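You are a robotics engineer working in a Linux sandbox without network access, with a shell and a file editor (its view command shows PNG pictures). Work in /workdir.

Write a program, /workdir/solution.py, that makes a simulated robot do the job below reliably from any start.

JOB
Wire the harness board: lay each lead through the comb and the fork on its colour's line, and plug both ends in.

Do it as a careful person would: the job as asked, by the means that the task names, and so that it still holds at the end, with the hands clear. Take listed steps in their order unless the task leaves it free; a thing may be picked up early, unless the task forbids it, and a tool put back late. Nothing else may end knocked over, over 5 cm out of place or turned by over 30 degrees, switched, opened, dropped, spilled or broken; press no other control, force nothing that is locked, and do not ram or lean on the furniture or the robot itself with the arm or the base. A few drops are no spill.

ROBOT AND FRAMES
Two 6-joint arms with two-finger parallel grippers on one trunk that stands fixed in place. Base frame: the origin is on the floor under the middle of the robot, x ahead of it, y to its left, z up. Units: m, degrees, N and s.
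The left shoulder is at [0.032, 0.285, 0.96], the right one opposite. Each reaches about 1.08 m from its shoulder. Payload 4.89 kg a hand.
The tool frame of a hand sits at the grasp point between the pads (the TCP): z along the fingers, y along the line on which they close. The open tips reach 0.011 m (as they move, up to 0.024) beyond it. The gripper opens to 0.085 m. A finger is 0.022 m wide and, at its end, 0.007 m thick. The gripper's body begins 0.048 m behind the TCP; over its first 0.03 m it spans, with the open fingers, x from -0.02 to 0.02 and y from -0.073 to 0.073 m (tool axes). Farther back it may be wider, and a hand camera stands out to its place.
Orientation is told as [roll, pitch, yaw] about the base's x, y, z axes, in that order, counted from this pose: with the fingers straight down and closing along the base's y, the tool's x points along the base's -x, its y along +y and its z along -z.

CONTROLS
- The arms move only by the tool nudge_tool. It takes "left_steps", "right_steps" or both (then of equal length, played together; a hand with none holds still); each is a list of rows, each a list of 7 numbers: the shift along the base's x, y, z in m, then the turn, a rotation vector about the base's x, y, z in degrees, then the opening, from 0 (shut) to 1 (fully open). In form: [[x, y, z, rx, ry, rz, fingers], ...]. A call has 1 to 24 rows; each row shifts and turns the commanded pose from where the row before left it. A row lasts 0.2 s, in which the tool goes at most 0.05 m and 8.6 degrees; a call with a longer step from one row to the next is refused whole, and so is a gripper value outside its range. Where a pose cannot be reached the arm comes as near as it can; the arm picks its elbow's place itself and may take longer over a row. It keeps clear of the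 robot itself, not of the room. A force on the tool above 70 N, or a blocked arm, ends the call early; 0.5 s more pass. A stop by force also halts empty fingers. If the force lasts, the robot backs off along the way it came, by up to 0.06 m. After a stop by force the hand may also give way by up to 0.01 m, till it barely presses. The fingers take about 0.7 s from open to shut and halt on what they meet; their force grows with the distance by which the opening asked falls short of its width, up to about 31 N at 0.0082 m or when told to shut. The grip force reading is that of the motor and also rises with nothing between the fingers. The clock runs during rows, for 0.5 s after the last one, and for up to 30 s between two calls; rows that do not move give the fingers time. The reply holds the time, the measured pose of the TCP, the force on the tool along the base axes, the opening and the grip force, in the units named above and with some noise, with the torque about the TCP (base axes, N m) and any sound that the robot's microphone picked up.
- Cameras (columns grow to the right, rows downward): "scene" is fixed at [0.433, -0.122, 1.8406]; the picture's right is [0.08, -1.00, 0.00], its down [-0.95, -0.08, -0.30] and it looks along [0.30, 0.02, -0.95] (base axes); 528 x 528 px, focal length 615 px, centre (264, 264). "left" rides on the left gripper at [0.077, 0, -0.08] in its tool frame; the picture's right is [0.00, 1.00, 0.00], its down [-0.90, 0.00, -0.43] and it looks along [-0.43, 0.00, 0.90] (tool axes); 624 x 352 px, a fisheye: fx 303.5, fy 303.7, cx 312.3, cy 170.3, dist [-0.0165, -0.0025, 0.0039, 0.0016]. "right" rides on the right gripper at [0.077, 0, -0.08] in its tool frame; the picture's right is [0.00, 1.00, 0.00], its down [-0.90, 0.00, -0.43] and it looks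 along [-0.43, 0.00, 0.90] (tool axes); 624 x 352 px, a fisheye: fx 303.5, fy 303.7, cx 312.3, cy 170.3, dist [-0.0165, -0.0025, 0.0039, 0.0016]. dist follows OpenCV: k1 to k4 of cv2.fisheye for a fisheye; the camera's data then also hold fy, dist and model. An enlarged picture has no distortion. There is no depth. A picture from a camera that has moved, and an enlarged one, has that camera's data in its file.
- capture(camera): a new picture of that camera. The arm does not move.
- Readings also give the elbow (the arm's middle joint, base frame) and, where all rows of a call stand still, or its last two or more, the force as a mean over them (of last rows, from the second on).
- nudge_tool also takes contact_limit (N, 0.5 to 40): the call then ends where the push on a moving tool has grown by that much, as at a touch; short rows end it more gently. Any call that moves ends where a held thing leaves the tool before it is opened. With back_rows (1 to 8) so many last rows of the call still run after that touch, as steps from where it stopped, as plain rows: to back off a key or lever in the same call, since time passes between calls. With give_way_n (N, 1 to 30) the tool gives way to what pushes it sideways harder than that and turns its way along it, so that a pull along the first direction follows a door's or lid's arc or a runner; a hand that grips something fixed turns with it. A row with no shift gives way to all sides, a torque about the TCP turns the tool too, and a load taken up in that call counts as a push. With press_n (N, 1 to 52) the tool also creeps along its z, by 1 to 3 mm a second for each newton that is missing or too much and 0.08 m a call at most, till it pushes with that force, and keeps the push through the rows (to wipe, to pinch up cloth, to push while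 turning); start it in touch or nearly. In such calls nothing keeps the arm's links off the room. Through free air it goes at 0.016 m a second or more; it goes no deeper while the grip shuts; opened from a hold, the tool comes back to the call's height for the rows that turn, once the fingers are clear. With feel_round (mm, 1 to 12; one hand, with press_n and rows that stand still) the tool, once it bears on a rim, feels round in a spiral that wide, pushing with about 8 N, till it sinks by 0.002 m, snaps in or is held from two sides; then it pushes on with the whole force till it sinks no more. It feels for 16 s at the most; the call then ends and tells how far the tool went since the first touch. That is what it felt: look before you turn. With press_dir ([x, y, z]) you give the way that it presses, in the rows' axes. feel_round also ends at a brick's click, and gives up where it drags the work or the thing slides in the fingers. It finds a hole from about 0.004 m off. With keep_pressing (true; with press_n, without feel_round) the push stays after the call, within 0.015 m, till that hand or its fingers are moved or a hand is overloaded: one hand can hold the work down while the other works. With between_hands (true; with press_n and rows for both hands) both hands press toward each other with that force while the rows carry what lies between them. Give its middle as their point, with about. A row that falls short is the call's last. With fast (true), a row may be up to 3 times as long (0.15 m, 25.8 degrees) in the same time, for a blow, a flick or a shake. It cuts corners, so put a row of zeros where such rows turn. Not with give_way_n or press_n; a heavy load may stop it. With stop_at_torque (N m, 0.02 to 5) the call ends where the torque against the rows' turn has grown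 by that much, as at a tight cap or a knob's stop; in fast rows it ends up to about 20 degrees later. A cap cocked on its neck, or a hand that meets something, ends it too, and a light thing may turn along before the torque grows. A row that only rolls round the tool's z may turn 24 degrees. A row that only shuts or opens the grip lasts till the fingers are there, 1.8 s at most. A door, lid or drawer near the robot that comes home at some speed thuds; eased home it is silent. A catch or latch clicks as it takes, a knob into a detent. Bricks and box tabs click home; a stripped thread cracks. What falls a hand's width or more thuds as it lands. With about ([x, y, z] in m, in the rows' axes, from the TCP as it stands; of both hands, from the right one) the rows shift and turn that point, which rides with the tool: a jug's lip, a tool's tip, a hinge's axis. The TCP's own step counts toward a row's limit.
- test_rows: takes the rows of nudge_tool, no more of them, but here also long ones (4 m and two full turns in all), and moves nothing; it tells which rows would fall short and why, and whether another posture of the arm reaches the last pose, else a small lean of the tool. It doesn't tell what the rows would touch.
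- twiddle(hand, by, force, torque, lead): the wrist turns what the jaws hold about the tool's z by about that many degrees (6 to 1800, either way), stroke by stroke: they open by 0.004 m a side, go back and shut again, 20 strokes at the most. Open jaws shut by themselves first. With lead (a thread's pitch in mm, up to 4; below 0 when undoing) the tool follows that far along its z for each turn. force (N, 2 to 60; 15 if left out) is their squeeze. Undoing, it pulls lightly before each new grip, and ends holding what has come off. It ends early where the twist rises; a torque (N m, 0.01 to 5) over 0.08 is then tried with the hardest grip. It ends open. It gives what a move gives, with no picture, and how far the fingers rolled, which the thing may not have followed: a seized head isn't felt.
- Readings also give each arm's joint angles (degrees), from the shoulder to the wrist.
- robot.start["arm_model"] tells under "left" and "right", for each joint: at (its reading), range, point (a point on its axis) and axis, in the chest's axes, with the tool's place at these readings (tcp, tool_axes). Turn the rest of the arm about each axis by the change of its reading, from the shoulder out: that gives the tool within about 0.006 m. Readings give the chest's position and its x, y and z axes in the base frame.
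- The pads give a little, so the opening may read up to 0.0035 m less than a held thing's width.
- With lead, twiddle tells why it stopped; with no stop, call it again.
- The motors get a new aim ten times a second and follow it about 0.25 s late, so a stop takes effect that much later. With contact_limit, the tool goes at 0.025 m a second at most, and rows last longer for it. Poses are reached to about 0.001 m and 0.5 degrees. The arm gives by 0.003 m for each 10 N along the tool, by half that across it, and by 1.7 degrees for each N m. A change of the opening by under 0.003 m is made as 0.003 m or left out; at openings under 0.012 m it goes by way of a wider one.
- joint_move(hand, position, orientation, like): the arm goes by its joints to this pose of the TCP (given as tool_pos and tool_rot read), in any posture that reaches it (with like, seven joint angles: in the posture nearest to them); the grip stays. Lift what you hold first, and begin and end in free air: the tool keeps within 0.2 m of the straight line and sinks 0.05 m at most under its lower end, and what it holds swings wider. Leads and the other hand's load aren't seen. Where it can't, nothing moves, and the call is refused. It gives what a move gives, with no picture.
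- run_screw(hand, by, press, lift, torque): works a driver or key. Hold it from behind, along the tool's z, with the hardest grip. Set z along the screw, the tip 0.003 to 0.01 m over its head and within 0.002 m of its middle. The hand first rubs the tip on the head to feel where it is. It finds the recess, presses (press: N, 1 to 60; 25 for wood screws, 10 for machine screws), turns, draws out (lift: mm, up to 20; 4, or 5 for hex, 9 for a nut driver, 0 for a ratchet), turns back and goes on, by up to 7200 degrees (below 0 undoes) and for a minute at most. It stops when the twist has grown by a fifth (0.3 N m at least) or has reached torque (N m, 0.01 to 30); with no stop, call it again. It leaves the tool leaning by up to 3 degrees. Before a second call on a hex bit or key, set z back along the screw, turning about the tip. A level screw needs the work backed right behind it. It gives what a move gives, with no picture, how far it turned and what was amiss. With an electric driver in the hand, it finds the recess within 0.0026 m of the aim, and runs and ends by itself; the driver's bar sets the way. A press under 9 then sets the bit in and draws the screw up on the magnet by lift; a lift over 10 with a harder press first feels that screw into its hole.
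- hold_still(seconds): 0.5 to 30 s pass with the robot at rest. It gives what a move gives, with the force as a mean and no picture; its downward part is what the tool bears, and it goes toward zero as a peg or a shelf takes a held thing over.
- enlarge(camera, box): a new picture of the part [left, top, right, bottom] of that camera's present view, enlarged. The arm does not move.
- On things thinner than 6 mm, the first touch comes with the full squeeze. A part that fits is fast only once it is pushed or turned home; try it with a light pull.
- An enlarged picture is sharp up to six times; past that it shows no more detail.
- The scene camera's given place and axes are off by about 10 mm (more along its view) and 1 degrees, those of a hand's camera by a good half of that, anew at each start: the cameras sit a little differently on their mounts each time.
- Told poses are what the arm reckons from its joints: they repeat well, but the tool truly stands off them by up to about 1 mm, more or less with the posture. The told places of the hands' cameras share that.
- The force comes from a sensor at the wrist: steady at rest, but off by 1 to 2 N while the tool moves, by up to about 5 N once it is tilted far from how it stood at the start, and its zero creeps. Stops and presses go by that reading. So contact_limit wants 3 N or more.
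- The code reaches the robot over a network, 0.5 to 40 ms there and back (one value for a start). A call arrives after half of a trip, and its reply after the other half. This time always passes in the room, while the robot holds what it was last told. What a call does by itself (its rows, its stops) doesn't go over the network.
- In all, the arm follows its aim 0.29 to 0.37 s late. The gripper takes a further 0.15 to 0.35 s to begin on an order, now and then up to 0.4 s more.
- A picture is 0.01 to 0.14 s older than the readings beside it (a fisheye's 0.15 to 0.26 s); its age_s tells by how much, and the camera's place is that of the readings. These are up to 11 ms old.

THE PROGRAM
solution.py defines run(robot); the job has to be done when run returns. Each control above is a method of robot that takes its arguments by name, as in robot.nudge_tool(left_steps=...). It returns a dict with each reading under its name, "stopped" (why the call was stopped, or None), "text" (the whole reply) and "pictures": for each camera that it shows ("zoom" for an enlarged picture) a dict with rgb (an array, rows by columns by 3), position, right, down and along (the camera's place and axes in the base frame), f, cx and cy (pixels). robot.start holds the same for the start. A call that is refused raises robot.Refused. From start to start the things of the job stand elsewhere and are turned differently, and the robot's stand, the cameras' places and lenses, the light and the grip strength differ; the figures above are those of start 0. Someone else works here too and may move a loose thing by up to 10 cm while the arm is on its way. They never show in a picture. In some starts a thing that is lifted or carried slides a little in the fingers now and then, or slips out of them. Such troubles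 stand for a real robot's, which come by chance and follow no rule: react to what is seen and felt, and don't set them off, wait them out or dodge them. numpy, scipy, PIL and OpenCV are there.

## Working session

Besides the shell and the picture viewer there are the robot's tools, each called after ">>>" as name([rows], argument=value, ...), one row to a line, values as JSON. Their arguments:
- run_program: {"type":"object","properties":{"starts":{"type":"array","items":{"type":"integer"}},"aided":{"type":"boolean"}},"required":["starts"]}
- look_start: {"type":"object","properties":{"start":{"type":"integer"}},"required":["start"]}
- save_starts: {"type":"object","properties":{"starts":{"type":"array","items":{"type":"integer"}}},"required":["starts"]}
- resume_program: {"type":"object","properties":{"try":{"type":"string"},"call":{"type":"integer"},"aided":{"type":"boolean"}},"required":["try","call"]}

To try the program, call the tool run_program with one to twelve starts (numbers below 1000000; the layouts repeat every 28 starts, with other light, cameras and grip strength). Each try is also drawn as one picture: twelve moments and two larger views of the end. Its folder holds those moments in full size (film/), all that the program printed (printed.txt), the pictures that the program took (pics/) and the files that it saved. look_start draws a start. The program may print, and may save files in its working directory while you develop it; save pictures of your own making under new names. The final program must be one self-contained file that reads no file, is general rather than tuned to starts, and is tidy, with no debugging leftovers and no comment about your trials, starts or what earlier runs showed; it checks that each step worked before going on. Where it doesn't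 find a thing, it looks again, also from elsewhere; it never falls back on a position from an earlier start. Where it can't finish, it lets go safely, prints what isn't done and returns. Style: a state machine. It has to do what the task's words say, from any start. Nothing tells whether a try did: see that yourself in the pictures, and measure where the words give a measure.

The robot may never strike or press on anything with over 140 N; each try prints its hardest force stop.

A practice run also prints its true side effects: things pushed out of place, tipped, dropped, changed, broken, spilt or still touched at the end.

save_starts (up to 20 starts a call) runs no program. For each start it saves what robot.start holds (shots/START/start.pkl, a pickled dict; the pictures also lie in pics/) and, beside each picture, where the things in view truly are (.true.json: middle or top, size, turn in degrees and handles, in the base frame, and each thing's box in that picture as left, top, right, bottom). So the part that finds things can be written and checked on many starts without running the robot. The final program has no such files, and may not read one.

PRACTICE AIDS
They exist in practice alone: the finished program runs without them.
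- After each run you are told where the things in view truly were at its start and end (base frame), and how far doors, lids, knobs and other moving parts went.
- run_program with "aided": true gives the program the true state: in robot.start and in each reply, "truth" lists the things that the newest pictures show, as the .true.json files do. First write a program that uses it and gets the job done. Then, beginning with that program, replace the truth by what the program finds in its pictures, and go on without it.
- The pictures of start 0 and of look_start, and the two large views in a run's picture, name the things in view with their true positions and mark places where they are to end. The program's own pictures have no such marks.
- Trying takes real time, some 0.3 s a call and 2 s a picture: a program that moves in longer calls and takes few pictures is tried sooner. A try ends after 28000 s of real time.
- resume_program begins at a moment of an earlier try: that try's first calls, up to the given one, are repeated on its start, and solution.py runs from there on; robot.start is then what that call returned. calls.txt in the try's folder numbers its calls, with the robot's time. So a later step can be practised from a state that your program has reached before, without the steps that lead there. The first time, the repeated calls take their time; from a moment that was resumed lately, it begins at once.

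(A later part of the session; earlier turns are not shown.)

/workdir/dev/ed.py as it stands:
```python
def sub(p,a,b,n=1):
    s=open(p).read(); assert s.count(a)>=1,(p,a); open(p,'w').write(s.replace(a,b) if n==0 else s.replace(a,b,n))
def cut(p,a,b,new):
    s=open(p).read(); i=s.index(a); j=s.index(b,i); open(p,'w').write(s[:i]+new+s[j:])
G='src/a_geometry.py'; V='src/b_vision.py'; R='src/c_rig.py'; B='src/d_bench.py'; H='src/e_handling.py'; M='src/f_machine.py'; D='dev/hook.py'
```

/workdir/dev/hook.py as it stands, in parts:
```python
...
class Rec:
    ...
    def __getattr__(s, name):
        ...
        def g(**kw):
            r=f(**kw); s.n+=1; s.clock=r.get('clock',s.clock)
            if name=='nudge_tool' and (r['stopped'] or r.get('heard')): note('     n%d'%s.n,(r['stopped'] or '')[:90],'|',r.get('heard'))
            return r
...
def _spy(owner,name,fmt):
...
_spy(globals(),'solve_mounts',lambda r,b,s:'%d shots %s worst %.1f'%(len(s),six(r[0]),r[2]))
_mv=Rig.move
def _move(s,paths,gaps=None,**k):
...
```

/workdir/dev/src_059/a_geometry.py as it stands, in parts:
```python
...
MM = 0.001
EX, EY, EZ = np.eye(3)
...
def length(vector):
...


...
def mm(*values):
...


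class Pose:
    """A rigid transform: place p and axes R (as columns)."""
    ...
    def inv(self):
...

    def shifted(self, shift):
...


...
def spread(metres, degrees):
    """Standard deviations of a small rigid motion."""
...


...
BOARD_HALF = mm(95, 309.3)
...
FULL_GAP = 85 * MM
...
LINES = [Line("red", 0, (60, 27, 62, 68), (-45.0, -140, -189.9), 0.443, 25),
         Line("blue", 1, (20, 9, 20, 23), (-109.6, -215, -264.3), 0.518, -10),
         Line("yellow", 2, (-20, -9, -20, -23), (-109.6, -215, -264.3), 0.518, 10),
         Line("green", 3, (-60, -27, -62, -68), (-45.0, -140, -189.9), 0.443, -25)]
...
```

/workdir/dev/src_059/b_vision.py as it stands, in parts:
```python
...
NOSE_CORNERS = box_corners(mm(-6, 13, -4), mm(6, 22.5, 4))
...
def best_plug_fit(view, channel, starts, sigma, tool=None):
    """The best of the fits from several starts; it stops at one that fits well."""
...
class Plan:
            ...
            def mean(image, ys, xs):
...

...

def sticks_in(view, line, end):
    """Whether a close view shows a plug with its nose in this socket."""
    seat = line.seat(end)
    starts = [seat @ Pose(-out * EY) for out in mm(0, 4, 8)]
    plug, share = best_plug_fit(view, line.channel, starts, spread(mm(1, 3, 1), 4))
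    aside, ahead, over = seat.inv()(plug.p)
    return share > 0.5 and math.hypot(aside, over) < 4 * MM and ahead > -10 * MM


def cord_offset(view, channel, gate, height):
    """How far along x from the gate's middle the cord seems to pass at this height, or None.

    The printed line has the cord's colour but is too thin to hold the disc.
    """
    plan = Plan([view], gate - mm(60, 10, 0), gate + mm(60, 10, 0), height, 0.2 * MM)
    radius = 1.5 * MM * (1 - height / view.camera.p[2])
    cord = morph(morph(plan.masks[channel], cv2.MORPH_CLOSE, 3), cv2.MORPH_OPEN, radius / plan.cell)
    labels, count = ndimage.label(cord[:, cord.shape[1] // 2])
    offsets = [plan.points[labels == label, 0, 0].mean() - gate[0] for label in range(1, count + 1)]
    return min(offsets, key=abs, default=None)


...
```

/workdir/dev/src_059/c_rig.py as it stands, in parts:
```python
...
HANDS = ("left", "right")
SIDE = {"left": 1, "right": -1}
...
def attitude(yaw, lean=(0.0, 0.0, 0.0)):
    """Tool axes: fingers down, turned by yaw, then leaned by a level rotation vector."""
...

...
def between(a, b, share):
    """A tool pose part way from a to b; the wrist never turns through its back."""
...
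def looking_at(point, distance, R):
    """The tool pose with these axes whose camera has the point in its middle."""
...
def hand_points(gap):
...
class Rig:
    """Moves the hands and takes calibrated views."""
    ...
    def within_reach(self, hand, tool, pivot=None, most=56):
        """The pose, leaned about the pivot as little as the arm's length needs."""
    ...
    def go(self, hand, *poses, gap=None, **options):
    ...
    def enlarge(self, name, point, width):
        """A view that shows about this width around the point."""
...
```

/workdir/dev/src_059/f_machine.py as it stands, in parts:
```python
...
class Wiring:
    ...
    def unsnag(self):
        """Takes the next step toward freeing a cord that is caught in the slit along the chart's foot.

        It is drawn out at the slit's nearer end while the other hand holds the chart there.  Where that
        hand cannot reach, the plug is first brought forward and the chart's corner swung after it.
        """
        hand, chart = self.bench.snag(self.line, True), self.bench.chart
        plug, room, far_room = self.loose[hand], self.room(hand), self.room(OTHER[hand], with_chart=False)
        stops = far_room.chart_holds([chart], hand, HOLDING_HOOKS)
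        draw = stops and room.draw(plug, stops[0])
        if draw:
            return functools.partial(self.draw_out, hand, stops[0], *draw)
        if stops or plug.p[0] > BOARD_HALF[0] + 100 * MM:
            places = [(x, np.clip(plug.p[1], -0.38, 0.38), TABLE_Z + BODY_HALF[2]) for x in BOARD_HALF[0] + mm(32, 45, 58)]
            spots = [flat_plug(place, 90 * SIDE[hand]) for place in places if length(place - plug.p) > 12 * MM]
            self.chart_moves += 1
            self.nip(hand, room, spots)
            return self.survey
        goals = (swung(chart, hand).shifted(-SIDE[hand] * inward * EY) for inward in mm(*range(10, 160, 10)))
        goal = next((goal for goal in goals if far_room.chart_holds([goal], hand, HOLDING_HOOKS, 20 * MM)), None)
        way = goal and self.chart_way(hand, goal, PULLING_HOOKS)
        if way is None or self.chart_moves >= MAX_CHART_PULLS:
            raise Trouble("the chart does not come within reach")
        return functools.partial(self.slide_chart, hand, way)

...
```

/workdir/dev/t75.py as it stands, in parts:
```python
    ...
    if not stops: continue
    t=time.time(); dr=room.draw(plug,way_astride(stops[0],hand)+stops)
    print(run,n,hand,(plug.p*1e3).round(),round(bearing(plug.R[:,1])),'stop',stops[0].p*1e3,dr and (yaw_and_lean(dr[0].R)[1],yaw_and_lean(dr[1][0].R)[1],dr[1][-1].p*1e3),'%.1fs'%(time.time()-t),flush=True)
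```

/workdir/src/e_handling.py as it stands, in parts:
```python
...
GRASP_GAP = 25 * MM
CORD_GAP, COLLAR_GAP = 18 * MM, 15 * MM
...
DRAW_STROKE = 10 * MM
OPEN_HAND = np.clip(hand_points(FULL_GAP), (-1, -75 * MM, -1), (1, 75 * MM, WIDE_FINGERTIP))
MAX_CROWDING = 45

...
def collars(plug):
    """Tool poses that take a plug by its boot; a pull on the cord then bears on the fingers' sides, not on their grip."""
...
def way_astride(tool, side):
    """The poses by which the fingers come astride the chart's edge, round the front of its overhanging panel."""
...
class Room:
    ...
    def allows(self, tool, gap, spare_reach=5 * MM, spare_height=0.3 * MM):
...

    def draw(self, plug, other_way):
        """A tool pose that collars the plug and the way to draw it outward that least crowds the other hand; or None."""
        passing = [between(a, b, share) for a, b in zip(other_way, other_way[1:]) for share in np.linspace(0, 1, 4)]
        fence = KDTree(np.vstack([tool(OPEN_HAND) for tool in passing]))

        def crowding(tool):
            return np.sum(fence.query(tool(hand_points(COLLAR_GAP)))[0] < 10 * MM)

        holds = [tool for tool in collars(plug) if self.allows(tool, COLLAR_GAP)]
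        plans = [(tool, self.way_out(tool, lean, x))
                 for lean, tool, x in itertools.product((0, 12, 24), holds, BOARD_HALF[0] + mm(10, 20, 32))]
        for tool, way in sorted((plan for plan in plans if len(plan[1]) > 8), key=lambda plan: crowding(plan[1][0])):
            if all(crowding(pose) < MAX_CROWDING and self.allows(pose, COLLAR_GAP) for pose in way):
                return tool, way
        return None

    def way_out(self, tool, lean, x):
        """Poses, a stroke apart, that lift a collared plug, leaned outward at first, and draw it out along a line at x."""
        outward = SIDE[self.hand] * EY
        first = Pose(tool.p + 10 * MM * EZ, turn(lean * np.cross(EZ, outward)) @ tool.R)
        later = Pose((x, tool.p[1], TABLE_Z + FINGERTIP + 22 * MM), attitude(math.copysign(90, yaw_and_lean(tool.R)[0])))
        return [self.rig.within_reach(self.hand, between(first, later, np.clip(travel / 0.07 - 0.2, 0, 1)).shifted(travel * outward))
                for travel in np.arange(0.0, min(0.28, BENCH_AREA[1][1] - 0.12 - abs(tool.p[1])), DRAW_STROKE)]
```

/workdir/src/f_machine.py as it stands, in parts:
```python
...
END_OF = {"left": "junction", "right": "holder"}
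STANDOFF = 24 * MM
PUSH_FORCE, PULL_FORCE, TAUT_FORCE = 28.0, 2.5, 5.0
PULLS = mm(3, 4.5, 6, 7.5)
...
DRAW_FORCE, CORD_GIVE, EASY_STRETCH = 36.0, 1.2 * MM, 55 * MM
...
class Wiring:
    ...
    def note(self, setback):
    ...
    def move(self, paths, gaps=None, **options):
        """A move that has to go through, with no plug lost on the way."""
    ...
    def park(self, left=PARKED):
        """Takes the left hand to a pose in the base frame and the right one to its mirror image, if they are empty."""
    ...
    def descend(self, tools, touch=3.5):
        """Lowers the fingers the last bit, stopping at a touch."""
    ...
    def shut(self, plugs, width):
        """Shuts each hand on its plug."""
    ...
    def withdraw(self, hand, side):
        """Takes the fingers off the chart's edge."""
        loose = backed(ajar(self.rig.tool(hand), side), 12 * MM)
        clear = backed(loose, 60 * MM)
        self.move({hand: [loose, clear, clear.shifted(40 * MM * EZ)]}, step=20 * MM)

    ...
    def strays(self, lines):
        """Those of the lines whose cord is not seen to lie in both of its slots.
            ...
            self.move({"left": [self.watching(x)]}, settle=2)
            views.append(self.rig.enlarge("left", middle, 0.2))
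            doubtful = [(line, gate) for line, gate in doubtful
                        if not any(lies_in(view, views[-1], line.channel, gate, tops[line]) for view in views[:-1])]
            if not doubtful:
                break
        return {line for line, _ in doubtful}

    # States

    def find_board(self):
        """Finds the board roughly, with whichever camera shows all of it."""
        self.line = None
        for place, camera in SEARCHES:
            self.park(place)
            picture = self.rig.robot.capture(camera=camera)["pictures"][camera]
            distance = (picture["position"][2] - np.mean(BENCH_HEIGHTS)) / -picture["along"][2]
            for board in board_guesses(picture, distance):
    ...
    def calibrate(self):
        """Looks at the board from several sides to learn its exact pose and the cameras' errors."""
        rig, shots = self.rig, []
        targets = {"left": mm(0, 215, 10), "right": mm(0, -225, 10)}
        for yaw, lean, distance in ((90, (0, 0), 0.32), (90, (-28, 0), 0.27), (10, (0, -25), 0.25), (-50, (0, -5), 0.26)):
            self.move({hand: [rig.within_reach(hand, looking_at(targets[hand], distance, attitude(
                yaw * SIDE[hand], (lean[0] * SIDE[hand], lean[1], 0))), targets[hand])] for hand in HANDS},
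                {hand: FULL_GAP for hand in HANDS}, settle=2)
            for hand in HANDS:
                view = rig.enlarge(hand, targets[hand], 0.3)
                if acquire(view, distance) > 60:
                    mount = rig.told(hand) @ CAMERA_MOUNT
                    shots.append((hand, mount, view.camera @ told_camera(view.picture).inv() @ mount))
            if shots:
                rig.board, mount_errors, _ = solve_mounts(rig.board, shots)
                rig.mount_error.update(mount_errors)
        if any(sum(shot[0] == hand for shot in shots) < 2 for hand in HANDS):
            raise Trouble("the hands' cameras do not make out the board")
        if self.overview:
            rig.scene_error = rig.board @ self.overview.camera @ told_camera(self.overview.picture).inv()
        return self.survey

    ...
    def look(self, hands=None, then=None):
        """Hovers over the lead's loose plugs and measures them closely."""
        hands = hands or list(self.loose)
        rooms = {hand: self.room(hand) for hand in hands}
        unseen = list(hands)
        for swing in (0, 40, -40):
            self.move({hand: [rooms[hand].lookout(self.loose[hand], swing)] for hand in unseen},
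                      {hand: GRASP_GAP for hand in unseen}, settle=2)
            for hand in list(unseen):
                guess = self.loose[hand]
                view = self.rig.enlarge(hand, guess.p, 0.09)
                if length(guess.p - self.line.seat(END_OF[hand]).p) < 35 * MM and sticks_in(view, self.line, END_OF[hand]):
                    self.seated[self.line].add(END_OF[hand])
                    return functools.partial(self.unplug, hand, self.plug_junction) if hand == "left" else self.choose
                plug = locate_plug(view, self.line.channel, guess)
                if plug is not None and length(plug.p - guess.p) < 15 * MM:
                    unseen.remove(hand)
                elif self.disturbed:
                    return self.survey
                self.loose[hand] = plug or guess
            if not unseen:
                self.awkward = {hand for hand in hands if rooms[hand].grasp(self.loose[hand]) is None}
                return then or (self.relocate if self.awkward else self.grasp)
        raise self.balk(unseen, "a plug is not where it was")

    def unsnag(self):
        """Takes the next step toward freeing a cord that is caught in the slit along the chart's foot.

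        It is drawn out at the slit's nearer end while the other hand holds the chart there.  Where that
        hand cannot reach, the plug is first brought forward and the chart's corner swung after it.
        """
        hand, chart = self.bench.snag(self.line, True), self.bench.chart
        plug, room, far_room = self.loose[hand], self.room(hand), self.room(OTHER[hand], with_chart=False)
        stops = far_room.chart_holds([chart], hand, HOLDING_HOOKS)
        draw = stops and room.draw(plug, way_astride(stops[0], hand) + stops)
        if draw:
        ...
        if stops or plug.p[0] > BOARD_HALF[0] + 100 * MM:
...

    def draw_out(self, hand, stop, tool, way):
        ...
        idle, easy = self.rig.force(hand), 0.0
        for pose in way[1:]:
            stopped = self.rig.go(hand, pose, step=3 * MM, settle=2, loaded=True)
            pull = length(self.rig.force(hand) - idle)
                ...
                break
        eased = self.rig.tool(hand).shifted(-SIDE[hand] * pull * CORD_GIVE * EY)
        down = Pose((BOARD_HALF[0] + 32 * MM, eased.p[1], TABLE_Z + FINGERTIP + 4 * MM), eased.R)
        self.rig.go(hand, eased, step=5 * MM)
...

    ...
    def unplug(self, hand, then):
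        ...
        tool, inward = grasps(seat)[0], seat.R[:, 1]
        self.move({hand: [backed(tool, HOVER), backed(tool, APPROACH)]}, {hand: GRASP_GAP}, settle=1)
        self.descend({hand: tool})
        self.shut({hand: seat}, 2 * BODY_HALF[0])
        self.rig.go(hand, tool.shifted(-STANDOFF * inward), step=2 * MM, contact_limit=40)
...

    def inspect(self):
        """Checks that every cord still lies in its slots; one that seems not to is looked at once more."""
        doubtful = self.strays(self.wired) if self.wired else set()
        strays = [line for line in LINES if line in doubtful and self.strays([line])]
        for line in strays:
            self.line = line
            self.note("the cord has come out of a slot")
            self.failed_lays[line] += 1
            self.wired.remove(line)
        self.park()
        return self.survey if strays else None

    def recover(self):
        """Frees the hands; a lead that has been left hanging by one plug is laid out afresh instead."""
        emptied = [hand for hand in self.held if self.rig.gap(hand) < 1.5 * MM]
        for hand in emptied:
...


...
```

```bash
cd /workdir; cat > /tmp/e2.py <<'E'
exec(open('/workdir/dev/ed.py').read())
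cut(H,'''    def draw(self, plug, other_way):''','''    def way_out(self, tool, lean, x):''','''    def draw(self, plug, stop):
        """A tool pose that collars the plug and a way to draw it outward, or None.

        Where the way begins, the other hand has to get past to its stop astride the chart's edge.
        """
        far, ready, there = way_astride(stop, self.hand)
        passing = [between(a, b, share) for a, b in ((far, ready), (ready, there)) for share in np.linspace(0, 1, 4)]
        lane, fence = (KDTree(np.vstack([tool(OPEN_HAND) for tool in tools])) for tools in (passing, [stop]))

        def crowding(other, tool):
            return np.sum(other.query(tool(hand_points(COLLAR_GAP)))[0] < 10 * MM)

        holds = [tool for tool in collars(plug) if self.allows(tool, COLLAR_GAP)]
        ways = [(tool, self.way_out(tool, lean, x))
                for lean, tool, x in itertools.product((0, 12, 24), holds, BOARD_HALF[0] + mm(10, 20, 32))]
        plans = [(crowding(lane, way[0]), tool, way) for tool, way in ways if len(way) > 8]
        for crowd, tool, way in sorted(plans, key=lambda plan: plan[0]):
            if crowd < MAX_CROWDING and all(self.allows(pose, COLLAR_GAP) and crowding(fence, pose) < 10 for pose in way):
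                return tool, way
        return None

''')
sub(H,'MAX_CROWDING = 45','MAX_CROWDING = 60')
sub(M,'''room.draw(plug, way_astride(stops[0], hand) + stops)''','''room.draw(plug, stops[0])''')
sub(M,'''        for pose in way[1:]:
            stopped = self.rig.go(hand, pose, step=3 * MM, settle=2, loaded=True)''','''        for strokes in range(1, len(way)):
            stopped = self.rig.go(hand, way[strokes], step=3 * MM, settle=2, loaded=True)''')
sub(M,'''        eased = self.rig.tool(hand).shifted(-SIDE[hand] * pull * CORD_GIVE * EY)
''','''        eased = way[max(0, strokes - round(pull * CORD_GIVE / DRAW_STROKE))]
''')
sub(M,'''clear.shifted(40 * MM * EZ)]}, step=20 * MM)''','''clear.shifted(40 * MM * EZ)]}, contact_limit=10)''')

# seat check
cut(V,'''def sticks_in(view, line, end):''','''def cord_offset(''','''def nose_gap(view, line, end):
    """How far short of home a close view shows the plug whose nose is in this socket, or None."""
    seat = line.seat(end)
    starts = [seat @ Pose(-out * EY) for out in mm(0, 4, 8)]
    plug, share = best_plug_fit(view, line.channel, starts, spread(mm(2, 3, 0.5), (2, 2, 6)))
    nose = NOSE_CORNERS.mean(axis=0)
    aside, ahead, over = (seat.inv() @ plug)(nose) - nose
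    return -ahead if share > 0.5 and math.hypot(aside, over) < 4 * MM and ahead > -10 * MM else None


''')
sub(M,'''                if length(guess.p - self.line.seat(END_OF[hand]).p) < 35 * MM and sticks_in(view, self.line, END_OF[hand]):
                    self.seated[self.line].add(END_OF[hand])
''','''                end = END_OF[hand]
                if length(guess.p - self.line.seat(end).p) < 35 * MM and nose_gap(view, self.line, end) is not None:
                    self.seated[self.line].add(end)
''')
sub(M,'''    # States
''','''    def half_plugged(self):
        """(line, end) of the wired leads' plugs that two close views both show short of home."""
        doubtful = [(line, end) for line in self.wired for end in END_OF.values()]
        for lean in (0, -15):
            self.move({hand: [self.rig.within_reach(hand, looking_at(SOCKETS[hand], 0.24, attitude(
                90 * SIDE[hand], lean * SIDE[hand] * EX)), SOCKETS[hand])] for hand in HANDS},
                {hand: FULL_GAP for hand in HANDS}, settle=2)
            views = {END_OF[hand]: self.rig.enlarge(hand, SOCKETS[hand], 0.2) for hand in HANDS}
            doubtful = [(line, end) for line, end in doubtful if (nose_gap(views[end], line, end) or 0.0) > 2 * MM]
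            if not doubtful:
                break
        return doubtful

    # States
''')
sub(M,'''        targets = {"left": mm(0, 215, 10), "right": mm(0, -225, 10)}
''','')
sub(M,'targets[hand]','SOCKETS[hand]',0)
sub(M,'''STANDOFF = 24 * MM
''','''SOCKETS = {"left": mm(0, 215, 10), "right": mm(0, -225, 10)}
STANDOFF = 24 * MM
''')
cut(M,'''    def inspect(self):''','''    def recover(self):''','''    def inspect(self):
        """Checks that every plug is home and every cord still lies in its slots; a doubtful one is looked at once more."""
        for self.line, end in self.half_plugged():
            self.note(f"the plug is not home in the {end}")
            self.seated[self.line].remove(end)
            self.wired.discard(self.line)
        doubtful = self.strays(self.wired) if self.wired else set()
        for self.line in [line for line in LINES if line in doubtful and self.strays([line])]:
            self.note("the cord has come out of a slot")
            self.failed_lays[self.line] += 1
            self.wired.remove(self.line)
        self.park()
        return self.survey if self.line else None

''')
sub(M,'''{hand: GRASP_GAP}, settle=1)
        self.descend({hand: tool})
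        self.shut({hand: seat}''','''{hand: GRASP_GAP + 6 * MM}, settle=1)
        self.descend({hand: tool})
        self.shut({hand: seat}''')
sub(D,"_mv=Rig.move","_spy(globals(),'nose_gap',lambda r,v,l,e:'n%d %s %s %s'%(v.n,l.name,e,None if r is None else round(r*1e3,1)))\n_mv=Rig.move")
sub(D,"if name=='nudge_tool' and (r['stopped'] or r.get('heard')): note('     n%d'%s.n,(r['stopped'] or '')[:90],'|',r.get('heard'))","if r.get('stopped') or r.get('heard'): note('     n%d'%s.n,name if name!='nudge_tool' else '',(r.get('stopped') or '')[:90],'|',r.get('heard'))")
E
python3 /tmp/e2.py; python3 - <<'E'
s=open('/workdir/dev/t75.py').read().replace("way_astride(stops[0],hand)+stops","stops[0]")
open('/workdir/dev/t75.py','w').write(s)
E
python3 dev/t75.py; cat dev/x18.py
```

```text
055_start117 218 right [ 164. -176.   -4.] -80 stop [140. -43.  41.] (array([20.,  4., -0.]), array([20.,  4., -0.]), array([ 105., -433.,   34.])) 0.6s
055_start227 267 left [121. 144.  -4.] 94 stop [137.  37.  41.] (array([-30.,  -2.,   0.]), array([-54.,  -3.,   0.]), array([105., 403.,  34.])) 0.5s
055_start227 286 left [139. 148.  -4.] 85 stop [138.  39.  41.] (array([-31.,  -4.,   0.]), array([-55.,  -5.,   0.]), array([105., 408.,  34.])) 0.4s
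055_start227 305 left [126. 150.  -4.] 93 stop [138.  43.  41.] (array([-30.,  -1.,   0.]), array([-54.,  -2.,   0.]), array([105., 408.,  34.])) 0.5s
055_start227 330 left [126. 150.  -4.] 93 stop [138.  45.  41.] (array([-30.,  -1.,   0.]), array([-54.,  -2.,   0.]), array([105., 408.,  34.])) 0.5s
055_start227 349 left [139. 153.  -5.] 87 stop [138.  47.  41.] None 0.4s
055_start227 368 left [126. 155.  -4.] 94 stop [139.  51.  41.] (array([-30.,  -2.,   0.]), array([-54.,  -2.,   0.]), array([105., 414.,  34.])) 0.5s
055_start227 387 left [139. 159.  -4.] 87 stop [139.  55.  41.] None 0.4s
055_start227 412 left [139. 159.  -4.] 87 stop [139.  55.  41.] None 0.4s
055_start227 431 left [128. 160.  -4.] 93 stop [139.  59.  41.] None 0.5s
055_start227 450 left [150. 163.  -4.] 84 stop [140.  59.  41.] None 0.3s
055_start227 469 left [127. 165.  -4.] 95 stop [143.  64.  43.] (array([-30.,  -3.,   0.]), array([-54.,  -3.,   0.]), array([105., 423.,  34.])) 0.5s
055_start227 494 left [127. 165.  -4.] 95 stop [143.  64.  43.] (array([-30.,  -3.,   0.]), array([-54.,  -3.,   0.]), array([105., 423.,  34.])) 0.5s
055_start227 513 left [139. 167.  -4.] 88 stop [142.  65.  43.] None 0.4s
055_start227 532 left [127. 168.  -4.] 96 stop [143.  68.  43.] (array([-30.,  -3.,   0.]), array([-54.,  -3.,   0.]), array([105., 427.,  34.])) 0.6s
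055_start227 551 left [140. 171.  -4.] 87 stop [143.  71.  43.] None 0.4s
055_start227 576 left [140. 170.  -4.] 87 stop [143.  71.  43.] None 0.4s
055_start227 595 left [127. 173.  -4.] 95 stop [145.  74.  44.] None 0.6s
055_start229 218 right [ 175. -186.   -5.] -80 stop [144. -53.  41.] (array([20.,  4., -0.]), array([20.,  4., -0.]), array([ 105., -444.,   34.])) 0.6s
055_start229 266 right [ 122. -377.   -4.] -94 stop [168. -76.  46.] (array([ 0., -0.,  0.]), array([ 0., -0.,  0.]), array([ 105., -492.,   34.])) 0.5s
055_start229 345 right [ 119. -508.   -4.] -101 stop [140. -53.  26.] None 0.1s
055_start229 364 right [ 123. -380.   -3.] -145 stop [140. -51.  26.] None 0.0s
055_start3 278 left [123. 151.  -5.] 94 stop [138.  44.  41.] (array([-30.,  -2.,   0.]), array([-54.,  -2.,   0.]), array([105., 410.,  34.])) 0.6s
055_start3 297 left [139. 154.  -4.] 86 stop [137.  44.  41.] None 0.2s
055_start3 316 left [151. 156.  -4.] 82 stop [138.  47.  41.] None 0.0s
055_start3 341 left [151. 156.  -3.] 82 stop [138.  47.  41.] None 0.0s
055_start3 360 left [126. 157.  -4.] 94 stop [138.  51.  41.] (array([-30.,  -2.,   0.]), array([-54.,  -2.,   0.]), array([105., 415.,  34.])) 0.6s
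055_start3 379 left [142. 158.  -4.] 86 stop [138.  51.  41.] None 0.1s
055_start3 398 left [126. 159.  -4.] 94 stop [140.  54.  41.] (array([-30.,  -2.,   0.]), array([-54.,  -2.,   0.]), array([105., 418.,  34.])) 0.5s
055_start3 423 left [127. 158.  -3.] 94 stop [141.  54.  41.] (array([-30.,  -2.,   0.]), array([-54.,  -2.,   0.]), array([105., 416.,  34.])) 0.5s
055_start3 442 left [136. 159.  -4.] 89 stop [141.  53.  41.] None 0.3s
055_start3 461 left [151. 160.  -4.] 85 stop [141.  53.  41.] None 0.0s
055_start3 480 left [127. 161.  -4.] 94 stop [141.  56.  41.] (array([-30.,  -2.,   0.]), array([-54.,  -2.,   0.]), array([105., 419.,  34.])) 0.6s
055_start3 505 left [127. 161.  -4.] 94 stop [141.  56.  41.] (array([-30.,  -2.,   0.]), array([-54.,  -2.,   0.]), array([105., 419.,  34.])) 0.5s
055_start3 524 left [138. 162.  -5.] 88 stop [141.  56.  41.] None 0.3s
055_start3 578 left [128. 443.  -4.] 93 stop [137.  58.  43.] (array([ 0., -0.,  0.]), array([ 0., -0.,  0.]), array([106., 497.,  33.])) 0.5s
055_start31 311 left [123. 143.  -4.] 95 stop [141.  32.  41.] (array([-30.,  -3.,   0.]), array([-54.,  -3.,   0.]), array([105., 401.,  34.])) 0.5s
055_start31 357 left [134. 310.  -4.] 73 stop [132.  38.  41.] (array([ 0., -0.,  0.]), array([-0., -2.,  0.]), array([105., 495.,  34.])) 0.2s
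055_start5 218 right [ 169. -179.   -4.] -79 stop [142. -47.  41.] (array([20.,  4., -0.]), array([20.,  4., -0.]), array([ 105., -436.,   34.])) 0.6s
055_start59 279 left [123. 152.  -4.] 93 stop [138.  42.  41.] (array([-30.,  -2.,   0.]), array([-54.,  -2.,   0.]), array([105., 411.,  34.])) 0.6s
055_start59 330 left [130. 431.  -4.] 88 stop [136.  48.  41.] (array([ 0., -0.,  0.]), array([ 0., -0.,  0.]), array([105., 495.,  34.])) 0.6s
055_start87 270 left [121. 150.  -4.] 94 stop [137.  40.  41.] (array([-30.,  -2.,   0.]), array([-54.,  -2.,   0.]), array([105., 408.,  34.])) 0.5s
055_start87 315 left [129. 328.  -4.] 74 stop [129.  46.  41.] (array([ 0., -0.,  0.]), array([ 0., -0.,  0.]), array([105., 493.,  34.])) 0.6s
059_start227 286 left [121. 145.  -4.] 94 stop [135.  37.  41.] (array([-30.,  -2.,   0.]), array([-54.,  -2.,   0.]), array([105., 403.,  34.])) 0.6s
059_start227 306 left [114. 147.  -4.] 104 stop [136.  40.  41.] (array([-31.,  -0.,   0.]), array([-55.,  -0.,   0.]), array([105., 408.,  34.])) 0.7s
059_start227 357 left [128. 435.  -4.] 83 stop [133.  39.  41.] (array([ 0., -0.,  0.]), array([ 0., -0.,  0.]), array([105., 499.,  34.])) 0.6s
059_start229 227 right [ 164. -190.   -4.] -82 stop [136. -50.  26.] (array([10.,  1., -0.]), array([10.,  1., -0.]), array([ 105., -445.,   34.])) 0.6s
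059_start255 296 left [122. 139.  -4.] 95 stop [143.  29.  41.] (array([-30.,  -3.,   0.]), array([-54.,  -3.,   0.]), array([105., 398.,  34.])) 0.6s
059_start255 350 left [128. 422.  -4.] 87 stop [142.  34.  41.] (array([ 0., -0.,  0.]), array([ 0., -0.,  0.]), array([105., 496.,  34.])) 0.6s
059_start257 222 right [ 170. -188.   -4.] -78 stop [135. -51.  26.] (array([10.,  2., -0.]), array([10.,  2., -0.]), array([ 105., -444.,   34.])) 0.6s
059_start283 327 left [126. 151.  -4.] 93 stop [137.  44.  41.] (array([-30.,  -2.,   0.]), array([-54.,  -2.,   0.]), array([105., 410.,  34.])) 0.6s
059_start283 347 left [117. 155.  -5.] 99 stop [138.  48.  41.] (array([-30.,  -5.,   0.]), array([-54.,  -5.,   0.]), array([105., 414.,  34.])) 0.6s
059_start283 414 left [126. 434.  -4.] 89 stop [127.  51.  26.] (array([ 0., -0.,  0.]), array([ 0., -0.,  0.]), array([105., 498.,  34.])) 0.6s
059_start285 220 right [ 163. -186.   -4.] -81 stop [135. -48.  26.] (array([10.,  2., -0.]), array([10.,  2., -0.]), array([ 105., -442.,   34.])) 0.7s
059_start3 283 left [122. 147.  -4.] 94 stop [133.  39.  41.] (array([-30.,  -2.,   0.]), array([-54.,  -3.,   0.]), array([105., 405.,  34.])) 0.5s
059_start3 337 left [ 97. 316.   6.] 101 stop [129.  42.  41.] None 0.0s
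059_start3 356 left [128. 318.  -4.] 93 stop [130.  44.  41.] (array([ 0., -0.,  0.]), array([-0., -2.,  0.]), array([105., 492.,  34.])) 0.3s
059_start31 286 left [117. 140.  -4.] 95 stop [132.  33.  41.] (array([-30.,  -2.,   0.]), array([-54.,  -3.,   0.]), array([105., 398.,  34.])) 0.6s
059_start31 330 left [130. 285.  -3.] 71 stop [129.  29.  41.] (array([ 0., -0.,  0.]), array([-0., -2.,  0.]), array([115., 491.,  34.])) 0.1s
059_start31 354 left [129. 286.  -4.] 72 stop [144.  40.  41.] (array([ 0., -0.,  0.]), array([-12.,  -0.,   0.]), array([105., 491.,  34.])) 0.1s
import random as _rnd
_W=[]; _slips=[0]; P_SLIP=0.05; N_SLIP=3
_wi=Wiring.__init__
def _init(s,robot):
    _wi(s,robot); _W.append(s); _rnd.seed(int(robot.start['pictures']['scene']['rgb'].astype(int).sum())+SEED)
Wiring.__init__=_init
_mv4=Rig.move; _busy=[False]; _snag=[False]
def _m4(s,paths,gaps=None,**k):
    w=_W[0]; _snag[0]|=bool(w.caught)
    hands=[h for h in w.held if h in paths and s.tool(h).p[2]>0.03]
    if _busy[0] or _snag[0] or not hands or _slips[0]>=N_SLIP or k.get('loaded') or gaps or _rnd.random()>P_SLIP: return _mv4(s,paths,gaps,**k)
    _slips[0]+=1; h=_rnd.choice(hands); _busy[0]=True
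    share=_rnd.random(); i=_rnd.randrange(len(paths[h]))
    part={n:p[:i]+[between(p[i-1] if i else s.tool(n),p[i],share)] for n,p in paths.items()}
    r=_mv4(s,part,None,**k)
    note('!! INJECT slip',h,s.tool(h).p*1e3)
    s.grip([h],0.03); s.grip([h],0.0); _busy[0]=False
    return 'the held thing left the tool'
Rig.move=_m4
```

```bash
cd /workdir; wc -l src/*.py; cat dev/mk.sh; cat dev/hook.py
```

```text
   214 src/a_geometry.py
   501 src/b_vision.py
   207 src/c_rig.py
   151 src/d_bench.py
   243 src/e_handling.py
   805 src/f_machine.py
  2121 total
#!/bin/bash
cd /workdir; cat src/*.py dev/hook.py > solution.py; for x in "$@"; do if [ -f "$x" ]; then cat "$x" >> solution.py; else echo "$x" >> solution.py; fi; done; python3 -m py_compile solution.py && python3 -m pyflakes solution.py 2>/dev/null | head


import pickle as _pk, time as _time, traceback as _tb, glob as _glob, os as _os
np.set_printoptions(precision=1,suppress=True,linewidth=200)
def six(P): return P.six()*[1e3,1e3,1e3,1,1,1]
_out=open('out.txt','w'); _print=print
def note(*a): _print(*a,file=_out,flush=True)
def print(*a): _print(*a); note('!!',*a)
class Rec:
    def __init__(s, robot, n=0):
        s._r=robot; s.start=robot.start; s.Refused=robot.Refused; s.n=n; s.clock=0; _os.makedirs('log',exist_ok=True)
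    def __getattr__(s, name):
        f=getattr(s._r,name)
        def g(**kw):
            r=f(**kw); s.n+=1; s.clock=r.get('clock',s.clock)
            if r.get('stopped') or r.get('heard'): note('     n%d'%s.n,name if name!='nudge_tool' else '',(r.get('stopped') or '')[:90],'|',r.get('heard'))
            return r
        return g
STATES=['find_board','calibrate','survey','look','relocate','grasp','carry','plug_junction','lay_comb','lay_fork','lay_slack','plug_holder','inspect','recover','unplug','unsnag','tug','draw_out','slide_chart','fetch','lay_out']
def vdump(v): return (v.picture,v.camera.six(),v.fingers)
def vload(t): return View(t[0],Pose.of(t[1]),t[2])
_enl=Rig.zoom
def _enlarge(s,name,point,width):
    v=_enl(s,name,point,width); v.n=s.robot.n
    _pk.dump((name,vdump(v),{h:s.tool(h).six() for h in HANDS}),open('log/v%03d.pkl'%v.n,'wb')); return v
Rig.zoom=_enlarge
_Bench=Bench.__init__
def _bench(s,views,seated):
    _Bench(s,views,seated); s.src=([_os.path.abspath('log/v%03d.pkl'%v.n) for v in views],{l.name:sorted(e) for l,e in seated.items()})
    note('   bench',{l.name:([np.r_[p.p[:2]*1e3,bearing(p.R[:,1])].round().astype(int).tolist() for p in s.plugs[l]],round(float(s.burden(l)),1)) for l in LINES if s.plugs[l]},'chart',s.chart and six(s.chart)[[0,1,5]],[l.name for l in LINES if s.snag(l)])
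Bench.__init__=_bench
def _enc(x):
    if isinstance(x,Pose): return ('P',x.six())
    if isinstance(x,Line): return ('L',x.name)
    if isinstance(x,Bench): return ('B',x.src)
    if isinstance(x,View): return ('V',vdump(x))
    if isinstance(x,collections.Counter): return ('C',[(_enc(k),v) for k,v in x.items()])
    if isinstance(x,dict): return ('D',[(_enc(k),_enc(v)) for k,v in x.items()])
    if isinstance(x,set): return ('S',[_enc(k) for k in x])
    if isinstance(x,list): return ('A',[_enc(k) for k in x])
    if isinstance(x,tuple): return ('T',[_enc(k) for k in x])
    return ('R',x)
def _dec(t):
    k,x=t; L={l.name:l for l in LINES}
    if k=='P': return Pose.of(x)
    if k=='L': return L[x]
    if k=='V': return vload(x)
    if k=='B':
        b=Bench.__new__(Bench); _Bench(b,[vload(_pk.load(open(f,'rb'))[1]) for f in x[0]],{L[n]:set(e) for n,e in x[1].items()}); b.src=x; return b
    if k=='C': return collections.Counter({_dec(a):b for a,b in x})
    if k=='D': return {_dec(a):_dec(b) for a,b in x}
    if k=='S': return {_dec(a) for a in x}
    if k=='A': return [_dec(a) for a in x]
    if k=='T': return tuple(_dec(a) for a in x)
    return x
RIGKEYS=('board','scene_error','mount_error','aim','opening','lens_on_tool')
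def _wrap_state(name):
    f=getattr(Wiring,name)
    def g(s,*a):
        n=s.rig.robot.n; note('== n%d t%.0f %s %s'%(n,s.rig.robot.clock,name,s.line.name if s.line else ''))
        _pk.dump((name,_enc({k:v for k,v in s.__dict__.items() if k!='rig' and (isinstance(v,Pose) or not callable(v))}),_enc({k:getattr(s.rig,k) for k in RIGKEYS}),s.start_file),open('log/s%03d.pkl'%n,'wb'))
        if sum(s.setbacks.values())>=ABORT or s.rig.robot.clock>TMAX or STOP(name,s): note('ABORT'); raise Abort()
        return f(s,*a)
    setattr(Wiring,name,g)
def _spy(owner,name,fmt):
    f=owner[name] if isinstance(owner,dict) else getattr(owner,name)
    def g(*a,**k):
        r=f(*a,**k); note('    ',name,fmt(r,*a)); return r
    if isinstance(owner,dict): owner[name]=g
    else: setattr(owner,name,g)
_spy(globals(),'best_plug_fit',lambda r,v,c,st,sg,tool=None:'n%d %s share %.2f'%(v.n,six(r[0]) if tool is None else six(Pose((0,0,0),GRIP_AXES).inv()@tool.inv()@r[0]),r[1]))
_spy(globals(),'cord_offset',lambda r,v,c,g,h:'n%d ch%d y%.0f %s'%(v.n,c,g[1]*1e3,None if r is None else round(r*1e3,1)))
_spy(globals(),'solve_mounts',lambda r,b,s:'%d shots %s worst %.1f'%(len(s),six(r[0]),r[2]))
_spy(globals(),'nose_gap',lambda r,v,l,e:'n%d %s %s %s'%(v.n,l.name,e,None if r is None else round(r*1e3,1)))
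_mv=Rig.move
def _move(s,paths,gaps=None,**k):
    r=_mv(s,paths,gaps,**k)
    if r and 'fell short' in r: note('      TEXT',s.reading['text'][:400])
    if VERBOSE: note('       mv n%d'%s.robot.n,*['%s %s err %s F %s gap %.1f'%(h[0],s.tool(h).p*1e3,(s.tool(h).p-paths[h][-1].p)*1e3,s.force(h),s.gap(h)*1e3) for h in paths])
    return r
Rig.move=_move
_note=Wiring.note
def _wnote(s,setback):
    if isinstance(setback,Exception) and not isinstance(setback,Trouble): note('!! UNEXPECTED',_tb.format_exc())
    _note(s,setback)
Wiring.note=_wnote
class Abort(BaseException): pass
ABORT=3; TMAX=700; STOP=lambda name,w: False
VERBOSE=True; RESUME=None; MAIN=None
def run(robot):
    for name in STATES:
        if hasattr(Wiring,name): _wrap_state(name)
    try:
        if RESUME:
            name,st,rg,sf=_pk.load(open('/workdir/runs/%s/log/s%03d.pkl'%RESUME[:2],'rb')); name=RESUME[2] if len(RESUME)>2 else name
            robot=Rec(robot,RESUME[1]); first=_pk.load(open(sf,'rb')); robot.start={**first,**{k:v for k,v in robot.start.items() if k!='pictures'}}
            w=Wiring(robot); w.__dict__.update(_dec(st)); w.rig.__dict__.update(_dec(rg)); w.start_file=sf
            w.find_board,real=(lambda: (w.__dict__.pop('find_board'),getattr(w,name))[1]),None
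        else:
            robot=Rec(robot); w=Wiring(robot); w.start_file=_os.path.abspath('log/start.pkl'); _pk.dump(robot.start,open(w.start_file,'wb'))
        MAIN(w) if MAIN else w.run()
        note('end n%d t%.0f cpu %.0f'%(robot.n,robot.clock,_time.process_time()))
    except Abort: pass
    except Exception:
        note(_tb.format_exc()); raise

def snap(rig,tag,cams=('left','right')):
    for c in cams:
        pic=rig.robot.capture(camera=c)['pictures'][c]
        cv2.imwrite('snap_%03d_%s_%s.png'%(rig.robot.n,tag,c),pic['rgb'][...,::-1])
```

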